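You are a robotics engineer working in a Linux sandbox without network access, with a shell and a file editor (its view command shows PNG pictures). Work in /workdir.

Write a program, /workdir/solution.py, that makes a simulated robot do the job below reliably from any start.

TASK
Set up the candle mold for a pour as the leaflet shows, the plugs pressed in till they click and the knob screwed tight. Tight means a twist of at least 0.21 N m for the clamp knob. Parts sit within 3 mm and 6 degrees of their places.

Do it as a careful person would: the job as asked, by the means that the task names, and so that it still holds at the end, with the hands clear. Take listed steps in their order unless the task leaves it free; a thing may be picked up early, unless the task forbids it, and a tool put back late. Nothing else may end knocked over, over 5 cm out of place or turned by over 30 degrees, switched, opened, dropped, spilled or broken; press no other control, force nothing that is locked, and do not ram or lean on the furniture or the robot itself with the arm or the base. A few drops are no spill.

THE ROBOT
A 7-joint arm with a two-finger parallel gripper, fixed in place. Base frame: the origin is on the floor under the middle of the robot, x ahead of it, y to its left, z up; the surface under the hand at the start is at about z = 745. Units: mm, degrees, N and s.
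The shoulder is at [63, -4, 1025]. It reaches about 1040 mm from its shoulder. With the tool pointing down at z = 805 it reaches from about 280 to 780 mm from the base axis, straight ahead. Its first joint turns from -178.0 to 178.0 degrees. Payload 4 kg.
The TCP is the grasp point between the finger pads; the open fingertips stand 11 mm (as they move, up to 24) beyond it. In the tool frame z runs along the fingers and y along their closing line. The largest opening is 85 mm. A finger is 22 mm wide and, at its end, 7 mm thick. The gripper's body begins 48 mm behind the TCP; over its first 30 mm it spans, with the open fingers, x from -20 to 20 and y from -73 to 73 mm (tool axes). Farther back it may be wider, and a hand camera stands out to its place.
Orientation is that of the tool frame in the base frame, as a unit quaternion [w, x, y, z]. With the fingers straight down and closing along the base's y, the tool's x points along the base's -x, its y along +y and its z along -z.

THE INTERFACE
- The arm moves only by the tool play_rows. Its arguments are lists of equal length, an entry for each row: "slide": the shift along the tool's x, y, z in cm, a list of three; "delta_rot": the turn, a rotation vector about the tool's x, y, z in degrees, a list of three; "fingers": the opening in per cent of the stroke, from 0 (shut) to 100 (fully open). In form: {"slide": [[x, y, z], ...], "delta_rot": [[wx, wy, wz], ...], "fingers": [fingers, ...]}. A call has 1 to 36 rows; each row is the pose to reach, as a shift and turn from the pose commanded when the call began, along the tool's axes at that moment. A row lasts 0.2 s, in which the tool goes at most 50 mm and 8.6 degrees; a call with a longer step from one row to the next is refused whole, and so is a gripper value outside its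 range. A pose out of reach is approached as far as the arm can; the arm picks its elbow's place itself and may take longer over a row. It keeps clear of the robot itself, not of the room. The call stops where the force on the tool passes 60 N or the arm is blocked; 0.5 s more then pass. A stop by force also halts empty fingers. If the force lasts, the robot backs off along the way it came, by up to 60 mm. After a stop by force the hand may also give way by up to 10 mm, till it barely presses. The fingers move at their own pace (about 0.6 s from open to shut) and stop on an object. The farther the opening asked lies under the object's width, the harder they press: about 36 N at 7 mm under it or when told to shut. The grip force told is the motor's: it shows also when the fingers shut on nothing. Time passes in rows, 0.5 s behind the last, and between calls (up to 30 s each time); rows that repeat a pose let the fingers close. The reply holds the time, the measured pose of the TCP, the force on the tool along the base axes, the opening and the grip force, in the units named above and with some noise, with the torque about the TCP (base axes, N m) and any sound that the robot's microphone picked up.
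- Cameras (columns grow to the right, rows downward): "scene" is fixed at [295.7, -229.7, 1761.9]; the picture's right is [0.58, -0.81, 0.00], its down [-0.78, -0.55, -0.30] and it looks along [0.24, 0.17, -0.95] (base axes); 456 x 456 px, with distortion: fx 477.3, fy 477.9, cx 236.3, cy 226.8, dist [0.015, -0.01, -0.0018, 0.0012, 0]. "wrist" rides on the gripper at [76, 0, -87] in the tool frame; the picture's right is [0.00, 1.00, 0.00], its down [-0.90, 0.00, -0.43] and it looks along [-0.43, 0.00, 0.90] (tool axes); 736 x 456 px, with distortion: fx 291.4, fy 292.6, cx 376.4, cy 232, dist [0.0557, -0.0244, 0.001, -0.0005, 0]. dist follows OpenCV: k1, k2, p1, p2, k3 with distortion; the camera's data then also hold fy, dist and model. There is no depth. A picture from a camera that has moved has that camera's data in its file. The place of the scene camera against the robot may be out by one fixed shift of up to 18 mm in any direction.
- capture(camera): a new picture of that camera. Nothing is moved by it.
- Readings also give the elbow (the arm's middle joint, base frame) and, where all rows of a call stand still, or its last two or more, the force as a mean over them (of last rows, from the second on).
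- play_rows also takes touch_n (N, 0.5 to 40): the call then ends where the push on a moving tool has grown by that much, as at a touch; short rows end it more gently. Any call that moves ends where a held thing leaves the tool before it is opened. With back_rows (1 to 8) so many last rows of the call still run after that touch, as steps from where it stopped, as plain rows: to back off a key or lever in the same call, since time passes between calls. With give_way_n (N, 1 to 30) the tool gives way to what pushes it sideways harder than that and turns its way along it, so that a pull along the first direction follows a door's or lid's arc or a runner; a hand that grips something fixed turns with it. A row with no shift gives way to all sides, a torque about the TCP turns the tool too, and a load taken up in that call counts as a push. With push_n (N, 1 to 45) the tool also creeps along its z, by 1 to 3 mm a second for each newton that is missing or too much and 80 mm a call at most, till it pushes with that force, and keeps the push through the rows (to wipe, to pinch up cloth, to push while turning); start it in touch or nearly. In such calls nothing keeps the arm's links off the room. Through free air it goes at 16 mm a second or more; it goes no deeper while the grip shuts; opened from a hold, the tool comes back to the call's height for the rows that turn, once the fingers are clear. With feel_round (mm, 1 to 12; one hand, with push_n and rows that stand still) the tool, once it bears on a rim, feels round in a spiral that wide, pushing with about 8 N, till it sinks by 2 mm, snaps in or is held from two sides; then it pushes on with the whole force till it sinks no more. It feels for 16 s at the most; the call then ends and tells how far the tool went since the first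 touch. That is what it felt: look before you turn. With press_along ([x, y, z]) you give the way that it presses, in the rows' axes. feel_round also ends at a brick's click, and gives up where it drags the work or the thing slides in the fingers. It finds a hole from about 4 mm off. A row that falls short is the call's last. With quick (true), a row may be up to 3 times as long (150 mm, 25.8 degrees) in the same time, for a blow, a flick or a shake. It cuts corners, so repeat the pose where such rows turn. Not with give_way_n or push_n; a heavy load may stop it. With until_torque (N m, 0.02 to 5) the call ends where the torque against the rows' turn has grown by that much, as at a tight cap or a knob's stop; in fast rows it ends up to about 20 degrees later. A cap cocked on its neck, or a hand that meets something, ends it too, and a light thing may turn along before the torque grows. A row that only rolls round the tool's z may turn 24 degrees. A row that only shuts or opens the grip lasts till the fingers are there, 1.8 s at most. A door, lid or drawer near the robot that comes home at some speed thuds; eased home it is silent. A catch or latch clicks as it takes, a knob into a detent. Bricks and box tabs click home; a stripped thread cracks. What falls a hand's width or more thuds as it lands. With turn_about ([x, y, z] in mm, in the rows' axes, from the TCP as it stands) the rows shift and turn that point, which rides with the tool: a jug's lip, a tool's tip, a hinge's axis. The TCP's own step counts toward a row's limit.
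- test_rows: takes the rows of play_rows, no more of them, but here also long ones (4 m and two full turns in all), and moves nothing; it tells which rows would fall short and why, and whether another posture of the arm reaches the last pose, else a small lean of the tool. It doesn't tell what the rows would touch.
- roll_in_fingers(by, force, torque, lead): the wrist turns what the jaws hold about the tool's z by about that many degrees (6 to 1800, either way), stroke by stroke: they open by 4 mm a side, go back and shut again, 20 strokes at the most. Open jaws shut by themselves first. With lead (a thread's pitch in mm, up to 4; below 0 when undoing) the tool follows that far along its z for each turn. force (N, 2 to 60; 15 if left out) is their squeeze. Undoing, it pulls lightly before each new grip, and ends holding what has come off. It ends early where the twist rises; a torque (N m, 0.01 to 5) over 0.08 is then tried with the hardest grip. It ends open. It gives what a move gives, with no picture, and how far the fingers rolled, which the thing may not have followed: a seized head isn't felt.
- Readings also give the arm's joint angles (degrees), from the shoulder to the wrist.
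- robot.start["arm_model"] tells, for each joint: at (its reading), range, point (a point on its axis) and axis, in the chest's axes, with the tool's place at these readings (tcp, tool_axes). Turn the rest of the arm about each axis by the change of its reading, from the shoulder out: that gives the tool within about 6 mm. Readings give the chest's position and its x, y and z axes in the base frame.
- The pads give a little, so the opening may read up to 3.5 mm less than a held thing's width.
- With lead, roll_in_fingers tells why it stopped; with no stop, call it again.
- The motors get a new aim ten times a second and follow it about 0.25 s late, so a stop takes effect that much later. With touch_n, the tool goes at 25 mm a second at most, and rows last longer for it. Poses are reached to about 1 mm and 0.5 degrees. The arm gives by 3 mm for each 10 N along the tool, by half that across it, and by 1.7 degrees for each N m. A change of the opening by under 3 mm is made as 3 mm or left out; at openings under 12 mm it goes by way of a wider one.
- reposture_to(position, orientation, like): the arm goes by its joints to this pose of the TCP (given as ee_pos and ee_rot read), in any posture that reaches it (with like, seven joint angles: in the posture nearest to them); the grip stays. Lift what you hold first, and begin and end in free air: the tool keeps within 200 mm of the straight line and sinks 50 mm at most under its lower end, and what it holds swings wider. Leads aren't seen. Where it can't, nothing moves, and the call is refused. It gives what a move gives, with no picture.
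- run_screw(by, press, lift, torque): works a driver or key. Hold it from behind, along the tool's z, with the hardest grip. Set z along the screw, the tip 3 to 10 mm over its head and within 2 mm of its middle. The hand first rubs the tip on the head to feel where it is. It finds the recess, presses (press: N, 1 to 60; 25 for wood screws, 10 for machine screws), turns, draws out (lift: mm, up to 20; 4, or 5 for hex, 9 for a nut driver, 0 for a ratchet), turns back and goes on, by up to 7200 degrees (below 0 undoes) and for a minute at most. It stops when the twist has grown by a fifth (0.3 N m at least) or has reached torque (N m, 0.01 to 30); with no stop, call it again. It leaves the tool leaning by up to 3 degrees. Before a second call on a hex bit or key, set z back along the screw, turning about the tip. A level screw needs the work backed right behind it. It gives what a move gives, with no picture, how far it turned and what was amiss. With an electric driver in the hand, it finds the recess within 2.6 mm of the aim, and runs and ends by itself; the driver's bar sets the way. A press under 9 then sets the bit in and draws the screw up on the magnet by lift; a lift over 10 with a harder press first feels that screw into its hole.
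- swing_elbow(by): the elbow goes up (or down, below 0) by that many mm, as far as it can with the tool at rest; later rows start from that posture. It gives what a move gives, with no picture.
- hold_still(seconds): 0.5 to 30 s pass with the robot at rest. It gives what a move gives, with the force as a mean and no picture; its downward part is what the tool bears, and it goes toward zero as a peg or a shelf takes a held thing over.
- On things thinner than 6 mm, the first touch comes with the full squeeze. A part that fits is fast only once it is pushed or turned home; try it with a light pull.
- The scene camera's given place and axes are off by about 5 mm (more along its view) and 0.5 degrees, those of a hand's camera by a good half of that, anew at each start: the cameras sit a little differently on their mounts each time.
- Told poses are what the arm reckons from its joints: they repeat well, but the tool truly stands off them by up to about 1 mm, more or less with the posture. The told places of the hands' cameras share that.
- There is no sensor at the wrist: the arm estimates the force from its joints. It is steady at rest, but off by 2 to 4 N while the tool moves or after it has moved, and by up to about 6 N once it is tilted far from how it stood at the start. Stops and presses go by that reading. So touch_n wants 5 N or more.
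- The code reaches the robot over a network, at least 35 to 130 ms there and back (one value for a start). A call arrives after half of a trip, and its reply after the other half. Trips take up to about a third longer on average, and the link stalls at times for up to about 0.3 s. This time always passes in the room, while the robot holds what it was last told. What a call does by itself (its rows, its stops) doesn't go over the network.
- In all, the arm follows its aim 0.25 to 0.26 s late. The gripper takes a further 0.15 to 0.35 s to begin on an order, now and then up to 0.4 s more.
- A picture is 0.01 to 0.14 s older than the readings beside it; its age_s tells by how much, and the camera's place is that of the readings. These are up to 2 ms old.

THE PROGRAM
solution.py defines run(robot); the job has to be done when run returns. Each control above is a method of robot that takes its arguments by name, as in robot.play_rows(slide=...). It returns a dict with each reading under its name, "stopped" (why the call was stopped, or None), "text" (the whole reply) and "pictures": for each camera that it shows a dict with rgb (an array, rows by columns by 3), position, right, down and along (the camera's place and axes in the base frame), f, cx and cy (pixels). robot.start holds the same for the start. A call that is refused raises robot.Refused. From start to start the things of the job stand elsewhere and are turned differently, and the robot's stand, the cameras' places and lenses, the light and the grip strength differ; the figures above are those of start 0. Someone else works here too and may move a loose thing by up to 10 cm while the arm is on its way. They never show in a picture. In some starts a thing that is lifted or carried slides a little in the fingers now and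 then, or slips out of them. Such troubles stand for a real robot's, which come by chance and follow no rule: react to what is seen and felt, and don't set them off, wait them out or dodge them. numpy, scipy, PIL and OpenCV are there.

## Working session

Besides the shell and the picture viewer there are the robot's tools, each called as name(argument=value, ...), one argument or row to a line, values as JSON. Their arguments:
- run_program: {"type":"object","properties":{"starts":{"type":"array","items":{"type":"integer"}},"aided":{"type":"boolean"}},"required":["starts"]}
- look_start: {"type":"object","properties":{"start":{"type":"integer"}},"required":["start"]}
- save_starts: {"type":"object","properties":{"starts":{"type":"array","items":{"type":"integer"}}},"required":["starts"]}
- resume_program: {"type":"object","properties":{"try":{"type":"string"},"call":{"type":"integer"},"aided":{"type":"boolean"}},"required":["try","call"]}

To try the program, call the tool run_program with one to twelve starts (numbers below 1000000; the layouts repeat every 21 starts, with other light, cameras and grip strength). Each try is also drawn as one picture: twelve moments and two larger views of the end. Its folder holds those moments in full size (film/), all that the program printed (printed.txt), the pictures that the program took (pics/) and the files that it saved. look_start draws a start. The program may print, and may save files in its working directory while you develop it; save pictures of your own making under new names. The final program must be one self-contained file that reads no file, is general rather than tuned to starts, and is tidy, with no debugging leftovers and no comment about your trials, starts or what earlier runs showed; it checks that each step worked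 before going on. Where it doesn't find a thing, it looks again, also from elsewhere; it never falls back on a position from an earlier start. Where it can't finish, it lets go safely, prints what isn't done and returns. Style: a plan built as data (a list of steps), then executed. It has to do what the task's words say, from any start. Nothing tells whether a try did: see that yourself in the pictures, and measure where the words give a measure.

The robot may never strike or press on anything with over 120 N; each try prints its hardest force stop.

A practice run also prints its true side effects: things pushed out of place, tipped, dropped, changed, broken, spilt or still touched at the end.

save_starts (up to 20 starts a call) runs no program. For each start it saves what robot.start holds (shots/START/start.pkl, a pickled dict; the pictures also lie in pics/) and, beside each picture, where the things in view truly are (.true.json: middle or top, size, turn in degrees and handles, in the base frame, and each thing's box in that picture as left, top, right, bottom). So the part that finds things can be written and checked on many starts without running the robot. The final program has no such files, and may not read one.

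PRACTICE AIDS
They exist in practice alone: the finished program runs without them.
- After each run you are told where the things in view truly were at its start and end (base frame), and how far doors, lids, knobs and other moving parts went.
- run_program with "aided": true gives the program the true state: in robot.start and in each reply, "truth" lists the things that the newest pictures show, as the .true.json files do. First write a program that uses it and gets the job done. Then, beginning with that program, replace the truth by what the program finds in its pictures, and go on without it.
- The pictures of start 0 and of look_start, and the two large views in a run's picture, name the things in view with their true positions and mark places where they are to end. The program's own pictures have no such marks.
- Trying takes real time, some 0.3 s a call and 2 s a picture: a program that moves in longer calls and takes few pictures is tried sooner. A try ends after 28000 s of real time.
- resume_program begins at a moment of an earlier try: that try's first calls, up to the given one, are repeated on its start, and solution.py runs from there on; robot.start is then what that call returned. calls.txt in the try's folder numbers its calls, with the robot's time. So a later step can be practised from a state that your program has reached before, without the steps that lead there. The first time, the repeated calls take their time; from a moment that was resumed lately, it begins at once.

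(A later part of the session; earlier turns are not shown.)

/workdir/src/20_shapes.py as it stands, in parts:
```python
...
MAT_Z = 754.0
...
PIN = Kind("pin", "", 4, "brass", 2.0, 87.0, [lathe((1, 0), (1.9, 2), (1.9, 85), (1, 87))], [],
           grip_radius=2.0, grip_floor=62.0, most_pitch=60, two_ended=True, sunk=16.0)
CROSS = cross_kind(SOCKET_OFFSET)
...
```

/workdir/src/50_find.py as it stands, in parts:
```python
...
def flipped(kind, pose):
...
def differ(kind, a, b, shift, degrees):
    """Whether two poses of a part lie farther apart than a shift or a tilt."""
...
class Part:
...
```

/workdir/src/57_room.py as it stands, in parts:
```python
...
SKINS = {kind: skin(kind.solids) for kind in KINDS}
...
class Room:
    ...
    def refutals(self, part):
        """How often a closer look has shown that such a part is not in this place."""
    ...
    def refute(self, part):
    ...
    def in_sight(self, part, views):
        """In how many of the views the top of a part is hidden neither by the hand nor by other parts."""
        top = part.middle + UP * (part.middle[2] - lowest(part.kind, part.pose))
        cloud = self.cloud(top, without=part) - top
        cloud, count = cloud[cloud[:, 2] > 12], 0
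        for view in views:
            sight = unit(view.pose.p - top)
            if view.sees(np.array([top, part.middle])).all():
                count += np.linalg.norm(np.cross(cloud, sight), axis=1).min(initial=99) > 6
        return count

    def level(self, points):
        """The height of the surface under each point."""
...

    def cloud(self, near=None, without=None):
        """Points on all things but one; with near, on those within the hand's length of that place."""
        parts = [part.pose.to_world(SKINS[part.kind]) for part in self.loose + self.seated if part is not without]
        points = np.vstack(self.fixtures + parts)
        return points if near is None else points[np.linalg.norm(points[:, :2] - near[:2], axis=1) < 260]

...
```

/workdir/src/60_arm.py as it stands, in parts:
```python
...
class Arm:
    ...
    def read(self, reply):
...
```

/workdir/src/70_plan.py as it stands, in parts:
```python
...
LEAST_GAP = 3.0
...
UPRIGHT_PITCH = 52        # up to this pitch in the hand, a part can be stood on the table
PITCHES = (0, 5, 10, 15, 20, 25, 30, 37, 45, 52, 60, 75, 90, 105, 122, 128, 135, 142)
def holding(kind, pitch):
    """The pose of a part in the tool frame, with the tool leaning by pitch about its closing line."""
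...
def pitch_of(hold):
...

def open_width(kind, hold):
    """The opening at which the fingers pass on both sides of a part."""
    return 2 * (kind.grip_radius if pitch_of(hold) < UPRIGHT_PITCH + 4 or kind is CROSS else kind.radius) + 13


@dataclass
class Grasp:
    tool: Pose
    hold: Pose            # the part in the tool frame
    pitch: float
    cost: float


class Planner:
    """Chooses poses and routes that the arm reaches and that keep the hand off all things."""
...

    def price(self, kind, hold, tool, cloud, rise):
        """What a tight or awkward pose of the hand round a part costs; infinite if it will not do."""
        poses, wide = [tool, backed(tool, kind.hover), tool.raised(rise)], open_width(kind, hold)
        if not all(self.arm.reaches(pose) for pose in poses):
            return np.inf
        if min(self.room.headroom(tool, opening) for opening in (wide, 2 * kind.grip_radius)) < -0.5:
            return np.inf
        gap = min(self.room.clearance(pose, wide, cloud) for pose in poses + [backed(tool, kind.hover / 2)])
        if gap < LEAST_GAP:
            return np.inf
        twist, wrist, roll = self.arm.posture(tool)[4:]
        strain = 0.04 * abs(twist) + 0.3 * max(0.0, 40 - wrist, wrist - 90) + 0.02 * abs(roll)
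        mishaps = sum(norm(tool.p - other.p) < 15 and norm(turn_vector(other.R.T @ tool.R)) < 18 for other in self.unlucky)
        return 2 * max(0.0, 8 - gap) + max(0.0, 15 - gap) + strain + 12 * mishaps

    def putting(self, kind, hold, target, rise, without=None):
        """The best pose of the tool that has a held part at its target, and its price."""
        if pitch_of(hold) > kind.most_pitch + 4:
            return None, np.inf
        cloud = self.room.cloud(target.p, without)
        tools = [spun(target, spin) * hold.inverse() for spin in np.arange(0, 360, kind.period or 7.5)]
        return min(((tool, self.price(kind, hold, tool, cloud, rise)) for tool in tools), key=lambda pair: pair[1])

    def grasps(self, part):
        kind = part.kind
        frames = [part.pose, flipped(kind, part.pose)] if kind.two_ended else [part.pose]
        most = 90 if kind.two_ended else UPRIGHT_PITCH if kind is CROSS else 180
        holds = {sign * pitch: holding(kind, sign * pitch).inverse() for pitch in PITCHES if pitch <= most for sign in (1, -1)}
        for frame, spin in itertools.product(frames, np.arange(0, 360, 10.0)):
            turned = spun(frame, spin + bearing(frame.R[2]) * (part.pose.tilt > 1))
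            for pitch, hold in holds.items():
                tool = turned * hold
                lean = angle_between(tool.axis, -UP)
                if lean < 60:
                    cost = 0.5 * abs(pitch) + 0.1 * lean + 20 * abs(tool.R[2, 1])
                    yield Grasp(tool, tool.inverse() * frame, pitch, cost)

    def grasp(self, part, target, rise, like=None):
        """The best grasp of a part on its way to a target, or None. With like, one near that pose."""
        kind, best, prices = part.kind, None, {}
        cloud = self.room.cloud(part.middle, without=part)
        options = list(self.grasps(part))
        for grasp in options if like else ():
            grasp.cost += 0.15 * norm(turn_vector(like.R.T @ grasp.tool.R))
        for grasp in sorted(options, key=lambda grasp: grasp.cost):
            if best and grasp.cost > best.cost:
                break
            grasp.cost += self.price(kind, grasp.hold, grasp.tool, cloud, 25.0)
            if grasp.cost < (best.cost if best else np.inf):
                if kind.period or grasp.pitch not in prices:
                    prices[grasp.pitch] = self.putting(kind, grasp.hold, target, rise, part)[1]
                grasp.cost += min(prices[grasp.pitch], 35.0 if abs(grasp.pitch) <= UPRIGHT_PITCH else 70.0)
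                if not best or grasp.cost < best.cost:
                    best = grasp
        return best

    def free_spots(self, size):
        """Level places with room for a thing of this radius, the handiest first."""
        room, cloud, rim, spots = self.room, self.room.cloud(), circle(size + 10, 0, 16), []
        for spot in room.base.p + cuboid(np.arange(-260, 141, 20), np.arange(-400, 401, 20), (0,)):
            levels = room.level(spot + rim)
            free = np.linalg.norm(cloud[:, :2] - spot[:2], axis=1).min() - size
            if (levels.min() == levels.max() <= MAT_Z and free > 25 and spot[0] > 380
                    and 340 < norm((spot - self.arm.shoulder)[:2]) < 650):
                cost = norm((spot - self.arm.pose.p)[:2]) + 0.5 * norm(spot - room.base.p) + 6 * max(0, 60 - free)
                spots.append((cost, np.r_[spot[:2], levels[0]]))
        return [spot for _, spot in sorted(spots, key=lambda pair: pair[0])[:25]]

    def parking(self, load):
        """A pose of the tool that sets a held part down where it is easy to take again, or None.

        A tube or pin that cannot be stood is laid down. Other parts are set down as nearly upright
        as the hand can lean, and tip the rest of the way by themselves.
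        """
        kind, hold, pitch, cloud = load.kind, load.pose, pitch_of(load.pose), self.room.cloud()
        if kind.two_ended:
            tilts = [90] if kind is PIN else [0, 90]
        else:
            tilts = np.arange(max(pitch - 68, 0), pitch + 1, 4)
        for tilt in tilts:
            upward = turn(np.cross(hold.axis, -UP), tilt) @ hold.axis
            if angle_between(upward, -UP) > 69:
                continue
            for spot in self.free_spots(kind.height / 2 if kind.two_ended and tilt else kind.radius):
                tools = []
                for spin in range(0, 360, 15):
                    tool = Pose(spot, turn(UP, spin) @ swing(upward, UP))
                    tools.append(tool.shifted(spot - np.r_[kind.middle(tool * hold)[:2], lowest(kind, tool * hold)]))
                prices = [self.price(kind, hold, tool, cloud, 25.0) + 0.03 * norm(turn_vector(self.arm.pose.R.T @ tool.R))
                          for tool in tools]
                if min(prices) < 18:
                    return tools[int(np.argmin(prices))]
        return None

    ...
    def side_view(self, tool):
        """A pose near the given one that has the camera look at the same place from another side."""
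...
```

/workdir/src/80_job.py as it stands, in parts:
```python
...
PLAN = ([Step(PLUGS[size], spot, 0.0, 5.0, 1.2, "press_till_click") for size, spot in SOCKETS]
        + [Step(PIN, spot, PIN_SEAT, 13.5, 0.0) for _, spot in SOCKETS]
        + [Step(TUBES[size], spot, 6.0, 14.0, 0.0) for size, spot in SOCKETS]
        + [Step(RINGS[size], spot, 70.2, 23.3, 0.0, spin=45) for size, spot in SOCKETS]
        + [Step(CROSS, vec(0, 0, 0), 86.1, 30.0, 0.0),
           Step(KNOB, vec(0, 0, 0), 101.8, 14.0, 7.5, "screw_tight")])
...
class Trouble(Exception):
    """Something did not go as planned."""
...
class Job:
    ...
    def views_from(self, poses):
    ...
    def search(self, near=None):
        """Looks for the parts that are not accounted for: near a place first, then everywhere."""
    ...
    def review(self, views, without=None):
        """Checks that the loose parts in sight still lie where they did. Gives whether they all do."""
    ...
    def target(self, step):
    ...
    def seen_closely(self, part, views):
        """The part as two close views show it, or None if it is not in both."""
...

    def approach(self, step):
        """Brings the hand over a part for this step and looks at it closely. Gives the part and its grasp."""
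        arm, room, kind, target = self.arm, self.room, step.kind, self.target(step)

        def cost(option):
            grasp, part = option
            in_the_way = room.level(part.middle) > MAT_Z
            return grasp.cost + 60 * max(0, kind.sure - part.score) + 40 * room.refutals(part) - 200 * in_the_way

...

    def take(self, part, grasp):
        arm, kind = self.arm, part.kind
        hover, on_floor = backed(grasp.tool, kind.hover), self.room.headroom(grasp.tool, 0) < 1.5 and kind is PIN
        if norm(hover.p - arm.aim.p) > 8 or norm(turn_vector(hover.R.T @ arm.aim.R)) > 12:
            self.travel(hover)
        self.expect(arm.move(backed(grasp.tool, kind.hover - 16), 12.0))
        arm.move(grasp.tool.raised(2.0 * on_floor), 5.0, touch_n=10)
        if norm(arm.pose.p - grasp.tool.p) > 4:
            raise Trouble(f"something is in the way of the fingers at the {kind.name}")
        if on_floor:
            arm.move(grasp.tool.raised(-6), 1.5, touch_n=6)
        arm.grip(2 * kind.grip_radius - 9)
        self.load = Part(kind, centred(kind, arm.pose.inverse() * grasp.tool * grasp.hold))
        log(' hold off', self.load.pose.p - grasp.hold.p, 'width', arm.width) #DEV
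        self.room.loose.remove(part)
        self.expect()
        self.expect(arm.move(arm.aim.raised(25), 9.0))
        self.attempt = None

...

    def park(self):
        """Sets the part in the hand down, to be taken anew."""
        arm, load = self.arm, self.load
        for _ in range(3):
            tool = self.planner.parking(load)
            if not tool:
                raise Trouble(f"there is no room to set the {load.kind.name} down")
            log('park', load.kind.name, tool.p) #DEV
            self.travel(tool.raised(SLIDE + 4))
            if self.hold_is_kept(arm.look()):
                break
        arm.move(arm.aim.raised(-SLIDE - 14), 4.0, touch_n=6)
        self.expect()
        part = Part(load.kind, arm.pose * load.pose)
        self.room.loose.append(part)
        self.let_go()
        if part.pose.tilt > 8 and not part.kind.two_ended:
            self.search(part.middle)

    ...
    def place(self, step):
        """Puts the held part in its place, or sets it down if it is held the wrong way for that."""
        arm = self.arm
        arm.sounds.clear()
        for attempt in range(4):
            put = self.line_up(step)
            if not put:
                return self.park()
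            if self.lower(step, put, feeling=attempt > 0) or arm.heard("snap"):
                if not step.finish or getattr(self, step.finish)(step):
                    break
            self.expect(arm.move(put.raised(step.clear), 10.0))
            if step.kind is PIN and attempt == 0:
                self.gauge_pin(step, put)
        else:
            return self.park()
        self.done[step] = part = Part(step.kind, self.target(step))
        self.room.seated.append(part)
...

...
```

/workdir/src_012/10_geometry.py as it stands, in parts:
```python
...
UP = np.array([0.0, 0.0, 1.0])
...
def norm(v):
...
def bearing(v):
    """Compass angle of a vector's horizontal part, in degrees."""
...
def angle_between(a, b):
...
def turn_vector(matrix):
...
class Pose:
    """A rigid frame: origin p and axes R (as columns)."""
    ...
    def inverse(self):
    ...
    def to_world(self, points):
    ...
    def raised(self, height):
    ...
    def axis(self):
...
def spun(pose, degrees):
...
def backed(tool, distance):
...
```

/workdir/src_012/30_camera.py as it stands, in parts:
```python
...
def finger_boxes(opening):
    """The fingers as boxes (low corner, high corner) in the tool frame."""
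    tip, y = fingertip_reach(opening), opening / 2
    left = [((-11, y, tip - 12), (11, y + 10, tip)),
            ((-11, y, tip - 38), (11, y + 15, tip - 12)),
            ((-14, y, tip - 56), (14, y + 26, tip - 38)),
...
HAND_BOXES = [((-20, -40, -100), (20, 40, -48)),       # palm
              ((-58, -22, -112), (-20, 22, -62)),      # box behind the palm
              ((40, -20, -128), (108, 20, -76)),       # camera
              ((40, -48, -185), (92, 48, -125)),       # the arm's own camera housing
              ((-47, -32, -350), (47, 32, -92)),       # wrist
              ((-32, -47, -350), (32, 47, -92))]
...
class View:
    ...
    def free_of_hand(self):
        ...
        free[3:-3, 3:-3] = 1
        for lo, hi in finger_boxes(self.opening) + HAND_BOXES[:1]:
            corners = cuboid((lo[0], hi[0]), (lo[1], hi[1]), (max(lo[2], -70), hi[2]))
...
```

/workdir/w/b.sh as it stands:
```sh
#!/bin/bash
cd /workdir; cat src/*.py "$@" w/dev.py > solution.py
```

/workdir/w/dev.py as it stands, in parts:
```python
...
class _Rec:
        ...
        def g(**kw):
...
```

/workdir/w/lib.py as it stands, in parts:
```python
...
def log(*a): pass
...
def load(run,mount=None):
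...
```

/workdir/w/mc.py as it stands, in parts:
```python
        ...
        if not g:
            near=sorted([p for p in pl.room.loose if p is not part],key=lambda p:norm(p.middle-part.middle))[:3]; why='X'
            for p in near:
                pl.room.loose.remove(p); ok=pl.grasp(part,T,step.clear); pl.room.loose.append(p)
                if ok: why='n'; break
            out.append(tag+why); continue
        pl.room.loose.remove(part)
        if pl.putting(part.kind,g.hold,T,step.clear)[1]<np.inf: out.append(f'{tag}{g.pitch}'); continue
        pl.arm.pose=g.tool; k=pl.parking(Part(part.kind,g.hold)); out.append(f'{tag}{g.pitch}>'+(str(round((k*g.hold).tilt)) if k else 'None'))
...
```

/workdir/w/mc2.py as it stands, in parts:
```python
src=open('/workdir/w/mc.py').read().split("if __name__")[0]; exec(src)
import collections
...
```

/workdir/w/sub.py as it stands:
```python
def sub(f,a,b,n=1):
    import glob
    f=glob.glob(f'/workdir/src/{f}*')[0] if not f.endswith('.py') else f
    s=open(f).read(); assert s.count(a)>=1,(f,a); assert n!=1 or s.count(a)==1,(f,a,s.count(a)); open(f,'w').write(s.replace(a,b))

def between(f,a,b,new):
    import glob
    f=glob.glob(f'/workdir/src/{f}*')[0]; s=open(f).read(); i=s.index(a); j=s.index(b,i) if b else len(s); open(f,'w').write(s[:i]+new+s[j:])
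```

View /workdir/w/m.png

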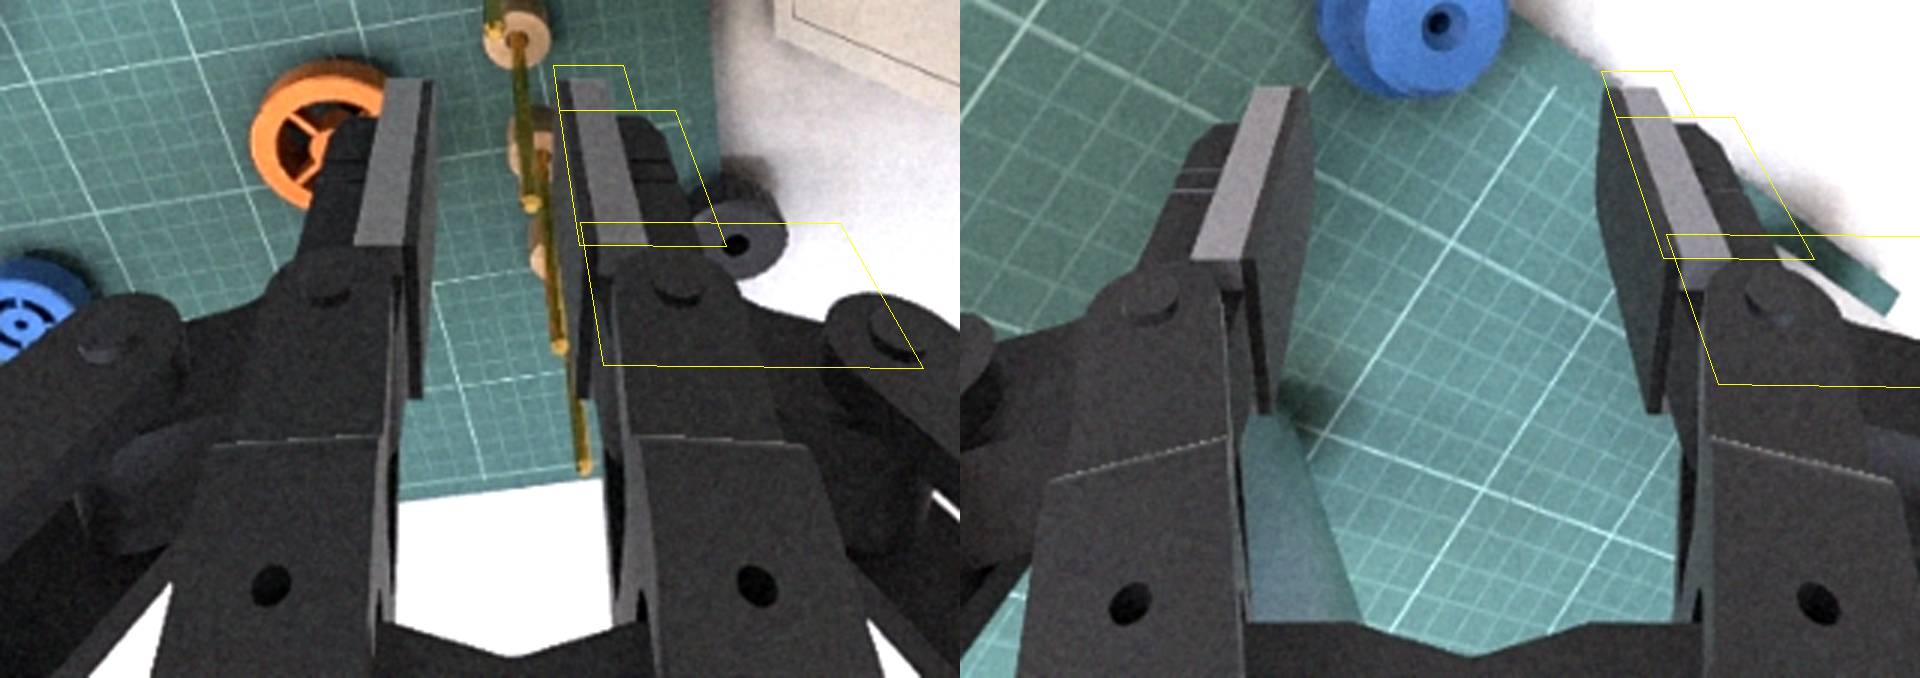

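```bash
cd /workdir && grep -E "^take pin" runs/013_*/log.txt | grep -v "pitch 0" | cut -c1-140; cat > /tmp/e2.py <<'EOF'
exec(open('/workdir/w/sub.py').read())
sub('30','''    left = [((-11, y, tip - 12), (11, y + 10, tip)),
            ((-11, y, tip - 38), (11, y + 15, tip - 12)),''','''    left = [((-11, y, tip - 15), (11, y + 8, tip)),
            ((-11, y, tip - 38), (11, y + 15, tip - 15)),''')
sub('30','''in finger_boxes(self.opening) + HAND_BOXES[:1]:''','''in finger_boxes(self.opening) + finger_boxes(self.opening + 4)[::4] + HAND_BOXES[:1]:''')
sub('70','''def open_width(kind, hold):
    """The opening at which the fingers pass on both sides of a part."""
    return 2 * (kind.grip_radius if pitch_of(hold) < UPRIGHT_PITCH + 4 or kind is CROSS else kind.radius) + 13
''','''def open_width(kind, hold, tight=False):
    """The opening at which the fingers pass on both sides of a part."""
    radius = kind.grip_radius if pitch_of(hold) < UPRIGHT_PITCH + 4 or kind is CROSS else kind.radius
    return max(2 * radius + (6 if tight else 13), 12.5)
''')
sub('70','''    cost: float

''','''    cost: float
    tight: bool           # whether the fingers open barely wider than the part, and may graze other things

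''')
sub('70','''    def price(self, kind, hold, tool, cloud, rise):''','''    def price(self, kind, hold, tool, cloud, rise, tight=False):''')
sub('70','''tool.raised(rise)], open_width(kind, hold)''','''tool.raised(rise)], open_width(kind, hold, tight)''')
sub('70','''        if gap < LEAST_GAP:
            return np.inf''','''        if gap < (0.7 if tight else LEAST_GAP):
            return np.inf''')
between('70','    def grasps(self, part):','    def free_spots','''    def grasps(self, part):
        kind = part.kind
        frames = [part.pose, flipped(kind, part.pose)] if kind.two_ended else [part.pose]
        most = 90 if kind.two_ended else UPRIGHT_PITCH if kind is CROSS else 180
        holds = [(sign * pitch, shift, (holding(kind, sign * pitch) * Pose(UP * shift)).inverse())
                 for pitch in PITCHES if pitch <= most for sign in (1, -1)
                 for shift in ((0, 12, -12, 24, -24) if kind.two_ended and pitch >= 75 else (0,))]
        for frame, spin in itertools.product(frames, np.arange(0, 360, 10.0)):
            turned = spun(frame, spin + bearing(frame.R[2]) * (part.pose.tilt > 1))
            for pitch, shift, hold in holds:
                tool = turned * hold
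                if tool.axis[2] < -0.5:
                    cost = 0.5 * abs(pitch) + 0.1 * angle_between(tool.axis, -UP) + 20 * abs(tool.R[2, 1]) + 0.3 * abs(shift)
                    yield from (Grasp(tool, tool.inverse() * frame, pitch, cost + 30 * tight, tight) for tight in (False, True))

    def grasp(self, part, target, rise, like=None, without=()):
        """The best grasp of a part on its way to a target, or None.

        With like, one near that pose; with without, as if those parts were not there.
        """
        kind, best, prices = part.kind, None, {}
        cloud = self.room.cloud(part.middle, [part, *without])
        options = list(self.grasps(part))
        for grasp in options if like else ():
            grasp.cost += 0.15 * norm(turn_vector(like.R.T @ grasp.tool.R))
        for grasp in sorted(options, key=lambda grasp: grasp.cost):
            if best and grasp.cost > best.cost:
                break
            grasp.cost += self.price(kind, grasp.hold, grasp.tool, cloud, 25.0, grasp.tight)
            if grasp.cost < (best.cost if best else np.inf):
                if kind.period or grasp.pitch not in prices:
                    prices[grasp.pitch] = self.putting(kind, grasp.hold, target, rise, [part])[1]
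                grasp.cost += min(prices[grasp.pitch], 35.0 if abs(grasp.pitch) <= UPRIGHT_PITCH else 70.0)
                if not best or grasp.cost < best.cost:
                    best = grasp
        return best

    def blockers(self, part, target, rise):
        """The loose parts that have to go before the hand can take this one."""
        others = [other for other in self.room.loose if other is not part and other.kind is not PIN]
        others.sort(key=lambda other: norm(other.middle - part.middle))
        for count in (1, 2):
            for group in itertools.combinations(others[:4], count):
                if self.grasp(part, target, rise, without=group):
                    return list(group)
        return []

    def is_handy(self, part, cloud):
        """Whether a lying tube or pin can be taken so that it need not be laid down again."""
        return any(abs(grasp.pitch) <= UPRIGHT_PITCH and not grasp.tight
                   and self.price(part.kind, grasp.hold, grasp.tool, cloud, 25.0) < 15 for grasp in self.grasps(part))

''')
sub('70','def putting(self, kind, hold, target, rise, without=None):','def putting(self, kind, hold, target, rise, without=()):')
sub('70','''    def free_spots(self, size):
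        """Level places with room for a thing of this radius, the handiest first."""''','''    def free_spots(self, size, away):
        """Level places with room for a thing of this radius and not near away, the handiest first."""''')
sub('70','''            free = np.linalg.norm(cloud[:, :2] - spot[:2], axis=1).min() - size
''','''            free = np.linalg.norm(cloud[:, :2] - spot[:2], axis=1).min() - size
            if away is not None:
                free = min(free, norm((spot - away)[:2]) - 150)
''')
sub('70','def parking(self, load):','def parking(self, load, away=None):')
sub('70','''            for spot in self.free_spots(kind.height / 2 if kind.two_ended and tilt else kind.radius):''','''            laid = kind.two_ended and tilt
            for spot in self.free_spots(kind.height / 2 if laid else kind.radius, away):''')
sub('70','''                if min(prices) < 18:
                    return tools[int(np.argmin(prices))]
''','''                for i in np.argsort(prices)[:6]:
                    if prices[i] < 18 and (not laid or self.is_handy(Part(kind, tools[i] * hold), cloud)):
                        return tools[i]
''')
sub('57','''        cloud = self.cloud(top, without=part) - top''','''        cloud = self.cloud(top, [part]) - top''')
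sub('57','''    def cloud(self, near=None, without=None):
        """Points on all things but one; with near, on those within the hand's length of that place."""
        parts = [part.pose.to_world(SKINS[part.kind]) for part in self.loose + self.seated if part is not without]''','''    def cloud(self, near=None, without=()):
        """Points on all things but some parts; with near, on those within the hand's length of that place."""
        parts = [part.pose.to_world(SKINS[part.kind]) for part in self.loose + self.seated if part not in without]''')
sub('w/mc.py'.replace('w/','/workdir/w/'),'''            near=sorted([p for p in pl.room.loose if p is not part],key=lambda p:norm(p.middle-part.middle))[:3]; why='X'
            for p in near:
                pl.room.loose.remove(p); ok=pl.grasp(part,T,step.clear); pl.room.loose.append(p)
                if ok: why='n'; break
''','''            why='n'*len(pl.blockers(part,T,step.clear)) or 'X'
''')
sub('/workdir/w/mc.py',"        pl.room.loose.remove(part)\n        if pl.putting","        tag+='t'*g.tight; pl.room.loose.remove(part)\n        if pl.putting")
EOF
python /tmp/e2.py && w/b.sh && (python w/mc.py 60 pin:90 & python w/mc.py 60 tube:90; wait)
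```

```text
tube:90 72 s -75>90 90>90 -52>0 37>0 75>90 75>90 52>0 -45>0 -90>90 -52>0 -60>0 37>0 90>90 -52>0 52>0 75>90 30 -60>0 52>0 37>0 90>90 60>0 75>90 -75>90 37>0 52>0 -75>90 37>0 -45>0 -45>0 t90>90 37>0 -75>90 -45>0 75>90 75>90 75>90 75>90 75>90 37>0 75>90 -52>0 37>0 -45>0 -45>0 75>90 75>90 -45>0 37>0 -52>0 60>0 52>0 37>0 75>90 -45>0 75>90 -90>90 90>90 75>90 37>0
pin:90 81 s 75>90 -75>90 -90>90 t60 75>90 t45 t-90>90 -75>90 45 90>90 75>90 60 t90>90 -45 75>90 -75>90 -75>90 -90>90 t75>90 t-60 ^-45 n n -75>90 X -52 75>90 -52 45 45 52 -75>90 90>90 X t-90>90 52 -60 75>90 75>90 -75>90 n -90>90 t60 -52 -45 75>90 n 60 -90>90 75>90 75>90 -90>90 90>90 n t-45 75>90 52 t75>90 n 90>90
```

```bash
cd /workdir && grep -n "def blockers" src/70_plan.py && grep -H -E "^take pin" runs/0*/log.txt | grep -v "pitch 0 " | cut -c1-140; echo; grep -E "^take pin|TROUBLE|^rescan" runs/013_start33/log.txt | cut -c1-260 | head -12; cat w/dev.py; ls runs/013_start33
```

```text
119:    def blockers(self, part, target, rise):
runs/010_start1/log.txt:take pin [760.45 -44.79 796.4 ] pitch -5 cost 3.8
runs/010_start1/log.txt:take pin [760.22 -84.78 796.68] pitch -5 cost 4.1
runs/010_start1/log.txt:take pin [ 760.31 -124.86  797.43] pitch -5 cost 3.8
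runs/010_start1/log.txt:take pin [ 760.19 -164.88  797.07] pitch -5 cost 4.0
runs/012_start23/log.txt:take pin [760.26  56.64 797.78] pitch -5 cost 3.8
runs/012_start23/log.txt:take pin [760.07  16.87 796.86] pitch -5 cost 3.7
runs/012_start23/log.txt:take pin [760.18 -23.34 796.73] pitch -5 cost 3.9
runs/012_start23/log.txt:take pin [760.23 -63.36 795.87] pitch -5 cost 4.4
runs/012_start27/log.txt:take pin [759.61   7.17 797.5 ] pitch -5 cost 3.7
runs/012_start27/log.txt:take pin [759.95 -32.87 797.39] pitch -5 cost 3.5
runs/012_start27/log.txt:take pin [760.55 -73.22 796.54] pitch -5 cost 4.0
runs/012_start27/log.txt:take pin [ 760.45 -113.34  796.18] pitch -5 cost 4.4

rescan 18 0 slim ring [437. -67. 753.] t0 0.92; pin [ 711. -163.  796.] t3 0.91; pin [710. -83. 797.] t2 0.91; pin [710. -43. 797.] t2 0.90; wide ring [459.  69. 753.] t0 0.89; wide ring [ 615. -115.  762.] t0 0.89; pin [ 711. -123.  797.] t1 0.88; slim ring [
TROUBLE the arm fell short of its goal
rescan 17 1 pin [ 711. -163.  796.] t3 0.91; wide ring [ 615. -115.  762.] t0 0.89; pin [ 711. -123.  797.] t1 0.88; cross [ 624. -323.  758.] t7 0.86; knob [ 760. -214.  763.] t0 0.72; slim tube [574. 437. 789.] t0 0.70; wide tube [776. 505. 768.] t89 0.68; s
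TROUBLE the arm fell short of its goal
rescan 16 2 pin [ 711. -163.  796.] t3 0.91; pin [ 711. -123.  797.] t1 0.88; cross [ 624. -323.  758.] t7 0.86; knob [ 760. -214.  763.] t0 0.72; slim tube [574. 437. 789.] t0 0.70; wide tube [776. 505. 768.] t89 0.68; slim plug [499. 293. 764.] t0 0.77; wide
TROUBLE the arm fell short of its goal
rescan 15 3 pin [ 711. -163.  796.] t3 0.91; pin [ 711. -123.  797.] t1 0.88; cross [ 624. -323.  758.] t7 0.86; knob [ 760. -214.  763.] t0 0.72; slim tube [574. 437. 789.] t0 0.70; wide tube [776. 505. 768.] t89 0.68; wide ring [ 615. -115.  762.] t0 0.89; p
TROUBLE the arm fell short of its goal
rescan 14 4 pin [ 711. -163.  796.] t3 0.91; cross [ 624. -323.  758.] t7 0.86; knob [ 760. -214.  763.] t0 0.72; slim tube [574. 437. 789.] t0 0.70; wide tube [776. 505. 768.] t89 0.68; wide tube [620. 292. 789.] t0 0.77; pin [ 711. -123.  798.] t1 0.80; wide
take pin [ 710.88 -123.48  798.03] pitch 0 cost 1.0
take pin [ 710.59 -163.25  796.25] pitch 0 cost 1.3
take pin [710.63 -43.12 797.56] pitch 0 cost 1.7


# ================= development recorder (not part of the final program)
import pickle as _pk, time as _tm, traceback as _tb, builtins as _bi
_LOG = open('log.txt', 'w'); _VIEWS = []; _VF = open('views.pkl', 'wb')
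def log(*a): _bi.print(*a, file=_LOG, flush=True)
np.set_printoptions(suppress=True, precision=2, linewidth=200)
class _Rec:
    def __init__(s, r): s._r = r; s.start = r.start; s.Refused = r.Refused; s.n = 0
    def __getattr__(s, name):
        f = getattr(s._r, name)
        def g(**kw):
            r = f(**kw); s.n += 1
            opt = {k: v for k, v in kw.items() if k not in ('slide', 'delta_rot', 'fingers', 'position', 'orientation', 'like', 'camera')}
            if 'ee_pos' in r:
                std = ('time', 'ee_', 'wrist_force', 'moment', 'grip', 'joint', 'elbow', 'chest')
                extra = [l[:230] for l in r['text'].split('\n') if not l.startswith(std)]
                log(f"  #{s.n} {name} {len(kw.get('slide', []))} {opt or ''} t={r['time']} p={r['ee_pos']} F={r['wrist_force']} M={r['moment']} w={r['gripper_width']} g={r['grip_force']} J={[round(j) for j in r['joint angles']]}", ' | '.join(extra))
            else: log(f"  #{s.n} {name} view {len(_VIEWS)}" if name == 'capture' else f"  #{s.n} {name} {r['text'][:200]}")
            if name == 'capture': s.pic = r
            return r
        return g
_look = Arm.look
def _rec_look(self):
    v = _look(self); pic = self.robot.pic
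    _VIEWS.append(0); _pk.dump(dict(pic=pic['pictures']['wrist'], tool=(v.tool.p, v.tool.R), opening=v.opening, mount=(self.mount.p, self.mount.R), truth=pic.get('truth'), call=self.robot.n), _VF); _VF.flush(); return v
Arm.look = _rec_look
_run = run
def run(robot):
    t0 = _tm.process_time()
    try: _run(_Rec(robot))
    except Exception: log(_tb.format_exc()); raise
    finally:
        import resource; log('cpu', round(_tm.process_time() - t0), 'rss', resource.getrusage(0).ru_maxrss // 1024)
calls.txt
film
film.png
log.txt
pics
printed.txt
solution.py
views.pkl
```

```bash
cd /workdir && cat > /tmp/e3.py <<'EOF'
exec(open('/workdir/w/sub.py').read())
# planner: targets become optional, parking gets a least distance
sub('70','''    def grasp(self, part, target, rise, like=None, without=()):
        """The best grasp of a part on its way to a target, or None.
''','''    def grasp(self, part, target=None, rise=0.0, like=None, without=()):
        """The best grasp of a part, on its way to a target if it has one, or None.
''')
sub('70','''            if grasp.cost < (best.cost if best else np.inf):
                if kind.period or grasp.pitch not in prices:
                    prices[grasp.pitch] = self.putting(kind, grasp.hold, target, rise, [part])[1]
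                grasp.cost += min(prices[grasp.pitch], 35.0 if abs(grasp.pitch) <= UPRIGHT_PITCH else 70.0)
                if not best or grasp.cost < best.cost:
                    best = grasp
''','''            if target and grasp.cost < (best.cost if best else np.inf):
                if kind.period or grasp.pitch not in prices:
                    prices[grasp.pitch] = self.putting(kind, grasp.hold, target, rise, [part])[1]
                grasp.cost += min(prices[grasp.pitch], 35.0 if abs(grasp.pitch) <= UPRIGHT_PITCH else 70.0)
            if grasp.cost < (best.cost if best else np.inf):
                best = grasp
''')
sub('70','def blockers(self, part, target, rise):','def blockers(self, part):')
sub('70','if self.grasp(part, target, rise, without=group):','if self.grasp(part, without=group):')
sub('70','''"""Level places with room for a thing of this radius and not near away, the handiest first."""''','''"""Level places with room for a thing of this radius, at least away from the hand; the handiest first."""''')
sub('70','''            if away is not None:
                free = min(free, norm((spot - away)[:2]) - 150)
''','''            way = norm((spot - self.arm.pose.p)[:2])
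''')
sub('70','''free > 25 and spot[0] > 380
''','''free > 25 and way >= away and spot[0] > 380
''')
sub('70','''cost = norm((spot - self.arm.pose.p)[:2]) + 0.5''','''cost = way + 0.5''')
between('70','    def parking(self','            upward = turn','''    def parking(self, load, away=0.0):
        """A pose of the tool that sets a held part down where it is easy to take again, or None."""
        kind, hold, cloud = load.kind, load.pose, self.room.cloud()
        for tilt in parking_tilts(kind, hold):
''')
sub('70','''@dataclass
class Grasp:''','''def parking_tilts(kind, hold):
    """The tilts at which a held part may be set down, the best first.

    A tube or pin that cannot be stood is laid down. Other parts are set down as nearly upright
    as the hand can lean, and tip the rest of the way by themselves.
    """
    if kind.two_ended:
        return [90] if kind is PIN else [0, 90]
    return np.arange(max(pitch_of(hold) - 68, 0), pitch_of(hold) + 1, 4)


@dataclass
class Grasp:''')
sub('/workdir/w/mc.py','pl.blockers(part,T,step.clear)','pl.blockers(part)')
between('80','    def approach(self, step):','    def take(self','''    def grasp_for(self, step, part, like=None):
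        return self.planner.grasp(part, self.target(step) if part.kind is step.kind else None, step.clear, like)

    def choose(self, step):
        """The part to take next and its grasp, or None: one for this step, or else one that is in its way."""
        room = self.room

        def cost(option):
            part, grasp = option
            on_mold = room.level(part.middle) > MAT_Z
            return grasp.cost + 60 * max(0, part.kind.sure - part.score) + 40 * room.refutals(part) - 200 * on_mold

        def graspable(parts):
            return [(part, grasp) for part in parts if (grasp := self.grasp_for(step, part))]

        wanted = [part for part in room.loose if part.kind is step.kind]
        options = graspable(wanted)
        if not options and room.mistaken is step.kind:
            options = graspable(other for part in wanted for other in self.planner.blockers(part))
        return min(options, key=cost, default=None)

    def approach(self, step):
        """Brings the hand over the part to take next and looks at it closely. Gives the part and its grasp."""
        arm, room = self.arm, self.room
        for _ in range(5):
            if not (choice := self.choose(step)):
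                break
            part, grasp = choice
            log('take', part.kind.name, part.middle, 'pitch', grasp.pitch, 'tight' * grasp.tight, 'cost', round(grasp.cost, 1)) #DEV
            arm.opening, self.attempt = open_width(part.kind, grasp.hold, grasp.tight), grasp.tool
            hover = backed(grasp.tool, part.kind.hover)
            views = self.views_from([self.planner.side_view(hover), hover])
            seen = self.seen_closely(part, views)
            if not seen:
                room.refute(part)
                self.search(part.middle)
                continue
            shifted = differ(part.kind, seen.pose, part.pose, 8.0, 12.0)
            part.pose, part.score = seen.pose, seen.score
            if self.review(views, without=part) and not shifted:
                if grasp := self.grasp_for(step, part, like=grasp.tool):
                    arm.opening, self.attempt = open_width(part.kind, grasp.hold, grasp.tight), grasp.tool
                    return part, grasp
        room.mistaken, self.attempt = step.kind, None
        self.search()
        raise Trouble(f"no {step.kind.name} was found that the hand can take")

''')
sub('80','''    def park(self):''','''    def park(self, away=0.0):''')
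sub('80','tool = self.planner.parking(load)','tool = self.planner.parking(load, away)')
sub('80','''        """Puts the held part in its place, or sets it down if it is held the wrong way for that."""
        arm = self.arm
''','''        """Puts the held part in its place. Sets it down if it was only in the way, or is held the wrong way."""
        arm = self.arm
        if self.load.kind is not step.kind:
            return self.park(away=180.0)
''')
EOF
python /tmp/e3.py && cat > w/stage1.py <<'EOF'


# ================= practice staging: the robot gently lays parts down, then goes on as usual
_STAGE = {5: [('lay', 45, 90)], 6: [('lay', 45, 90), ('lay', 90, 90)], 7: [('lay', 45, 90)],
          12: [('lay', 45, 112)], 14: [('lay', 45, 90)], 17: [('lay', 45, 112)], 1: [('lay', 45, 112)]}
_now = {'s': None}
_grasps, _tilts, _approach, _place = Planner.grasps, parking_tilts, Job.approach, Job.place
def _g(self, part):
    s = _now['s']
    for g in _grasps(self, part):
        if not s or not _now['on'] or abs(g.pitch) == s[1]: yield g
def parking_tilts(kind, hold):
    return [_now['s'][2], _now['s'][2] - 5, _now['s'][2] - 10] if _now['s'] else _tilts(kind, hold)
def _a(self, step):
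    L = _STAGE.get(PLAN.index(step)); _now['s'] = L.pop(0) if L else None; _now['on'] = True
    if _now['s']: log('STAGE', _now['s'])
    try: return _approach(self, step)
    except Exception: _now['s'] = None; raise
    finally: _now['on'] = False
def _p(self, step):
    if not _now['s']: return _place(self, step)
    try: self.park()
    finally: _now['s'] = None
Planner.grasps, Job.approach, Job.place = _g, _a, _p
EOF
w/b.sh w/stage1.py && python -c "import solution" && rm -f log.txt views.pkl; python w/mc.py 12 pin:90 ring:180 knob:90 plug:180
```

```text
pin:90 11 s 75>90 -75>90 -90>90 t60 75>90 t45 t-90>90 -75>90 45 90>90 75>90 60
ring:180 42 s 122>70 128>76 122>74 142>90 -135>95 122>74 142>94 t122>74 -135>91 -135>75 128>80 X
knob:90 12 s X -45>0 X 37>0 -90>42 -90>42 -52>0 -52>0 -75>39 X 30>0 -45>0
plug:180 27 s 122>70 -135>71 X 122>70 -135>71 128>76 122>74 122>70 142>94 -135>71 n 122>70
```

run_program(
  starts=[50,51],
)

```text
start 50: the program ran to its end; ended at 1623 s after 819 calls; force stops 0; side effects: none; picture: runs/016_start50/film.png
truly, at the start (base frame, mm): wick pin middle [710.0, 56.0, 797.0], turned -90.0 degrees; wide mold tube middle [700.0, 395.0, 789.0], turned -90.0 degrees; wide centering ring middle [504.0, 54.0, 762.0], turned -107.0 degrees; wick pin middle [710.0, 16.0, 797.0], turned -90.0 degrees; slim mold tube middle [634.0, 379.0, 789.0], turned 54.0 degrees; slim centering ring middle [629.0, 56.0, 762.0], turned -97.0 degrees; slim mold tube middle [581.0, 544.0, 789.0], turned 5.0 degrees; slim centering ring middle [498.0, -99.0, 762.0], turned -47.0 degrees; wick pin middle [710.0, -64.0, 797.0], turned -90.0 degrees; wide mold tube middle [741.0, 557.0, 789.0], turned -165.0 degrees; wide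 centering ring middle [615.0, -15.0, 762.0], turned -90.0 degrees; clamp cross middle [637.0, -108.0, 762.0], turned 7.0 degrees; wide mold plug middle [585.0, 463.0, 764.0], turned -109.0 degrees; slim mold plug middle [399.0, 441.0, 755.0], turned -121.0 degrees; slim mold plug middle [722.0, 149.0, 764.0], turned -177.0 degrees; wide mold plug middle [706.0, 254.0, 764.0], turned 140.0 degrees
truly, at the end (base frame, mm): wick pin middle [619.0, 229.0, 816.0], turned -59.0 degrees; wide mold tube middle [619.0, 229.0, 807.0], turned 130.0 degrees; wide centering ring middle [619.0, 229.0, 844.0], turned -90.0 degrees; wick pin middle [541.0, 152.0, 816.0], turned -74.0 degrees; slim mold tube middle [542.0, 229.0, 807.0], turned 21.0 degrees; slim centering ring middle [542.0, 229.0, 844.0], turned 0.0 degrees; wick pin middle [542.0, 229.0, 816.0], turned -172.0 degrees; slim mold tube middle [618.0, 152.0, 807.0], turned 50.0 degrees; slim centering ring middle [619.0, 152.0, 844.0], turned 0.0 degrees; wick pin middle [619.0, 152.0, 816.0], turned 99.0 degrees; wide mold tube middle [541.0, 152.0, 807.0], turned 179.0 degrees; wide centering ring middle [541.0, 151.0, 844.0], turned -89.0 degrees; clamp cross middle [580.0, 190.0, 860.0], turned 90.0 degrees; wide mold plug middle [542.0, 152.0, 776.0], turned 32.0 degrees; slim mold plug middle [542.0, 229.0, 776.0], turned -84.0 degrees; slim mold plug middle [619.0, 152.0, 776.0], turned 110.0 degrees
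step 6 (pin): the pin is not in the fingers
step 7 (pin): the pin is not in the fingers
step 7 (pin): no pin was found that the hand can take
step 7 (pin): no pin was found that the hand can take
step 16 (slim ring): stopped in row 2: the arm was blocked (forearm on something outside); the commanded pose is now the measured one
step 18 (knob): stopped in row 14: the arm was blocked; the commanded pose is now the measured one
step 18 (knob): stopped in row 3: the arm was blocked; the commanded pose is now the measured one
The mold is set up.

start 51: the program ran to its end; ended at 1939 s after 1090 calls; force stops 0; side effects: none; picture: runs/016_start51/film.png
truly, at the start (base frame, mm): wick pin middle [710.0, 6.0, 797.0], turned -90.0 degrees; wide mold tube middle [700.0, 345.0, 789.0], turned -90.0 degrees; wide centering ring middle [519.0, 8.0, 762.0], turned -87.0 degrees; wick pin middle [710.0, -34.0, 797.0], turned -90.0 degrees; slim mold tube middle [678.0, 285.0, 789.0], turned -164.0 degrees; slim centering ring middle [640.0, -71.0, 762.0], turned 94.0 degrees; wick pin middle [710.0, -74.0, 797.0], turned -90.0 degrees; slim mold tube middle [650.0, 432.0, 789.0], turned -77.0 degrees; slim centering ring middle [531.0, -90.0, 762.0], turned -170.0 degrees; wick pin middle [710.0, -114.0, 797.0], turned -90.0 degrees; wide mold tube middle [686.0, 515.0, 789.0], turned 63.0 degrees; wide centering ring middle [711.0, 95.0, 762.0], turned -98.0 degrees; clamp cross middle [560.0, -244.0, 761.0], turned -63.0 degrees; wide mold plug middle [410.0, 290.0, 755.0], turned -165.0 degrees; slim mold plug middle [561.0, 412.0, 764.0], turned 10.0 degrees; slim mold plug middle [711.0, 215.0, 764.0], turned 164.0 degrees
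truly, at the end (base frame, mm): wick pin middle [619.0, 179.0, 816.0], turned -75.0 degrees; wide mold tube middle [619.0, 179.0, 807.0], turned 128.0 degrees; wide centering ring middle [542.0, 102.0, 844.0], turned -90.0 degrees; wick pin middle [542.0, 102.0, 816.0], turned -82.0 degrees; slim mold tube middle [541.0, 178.0, 807.0], turned 177.0 degrees; slim centering ring middle [618.0, 101.0, 844.0], turned -90.0 degrees; wick pin middle [541.0, 179.0, 816.0], turned -47.0 degrees; slim mold tube middle [619.0, 101.0, 807.0], turned -146.0 degrees; slim centering ring middle [541.0, 179.0, 844.0], turned -180.0 degrees; wick pin middle [619.0, 101.0, 816.0], turned -74.0 degrees; wide mold tube middle [542.0, 102.0, 807.0], turned 99.0 degrees; wide centering ring middle [618.0, 179.0, 844.0], turned -90.0 degrees; clamp cross middle [580.0, 140.0, 860.0], turned 91.0 degrees; wide mold plug middle [542.0, 102.0, 776.0], turned -72.0 degrees; slim mold plug middle [542.0, 179.0, 776.0], turned 57.0 degrees; slim mold plug middle [619.0, 102.0, 776.0], turned -171.0 degrees
step 2 (wide plug): the arm fell short of its goal
step 6 (pin): stopped in row 23: the arm was blocked (forearm on something outside); the commanded pose is now the measured one
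step 6 (pin): stopped in row 2: the arm was blocked (hand on something outside); the commanded pose is now the measured one
step 6 (pin): stopped in row 3: the arm was blocked; the commanded pose is now the measured one
step 7 (pin): the pin is not in the fingers
step 7 (pin): the pin is not in the fingers
step 7 (pin): the pin is not in the fingers
step 8 (pin): stopped in row 3: the arm was blocked; the commanded pose is now the measured one
step 8 (pin): stopped in row 7: the arm was blocked; the commanded pose is now the measured one
step 8 (pin): stopped in row 8: the arm was blocked; the commanded pose is now the measured one
step 8 (pin): the pin is not in the fingers
step 8 (pin): the pin is not in the fingers
step 8 (pin): stopped in row 8: the arm was blocked; the commanded pose is now the measured one
step 8 (pin): stopped in row 8: the arm was blocked; the commanded pose is now the measured one
step 8 (pin): the pin is not in the fingers
step 18 (knob): the arm fell short of its goal
The mold is set up.
```

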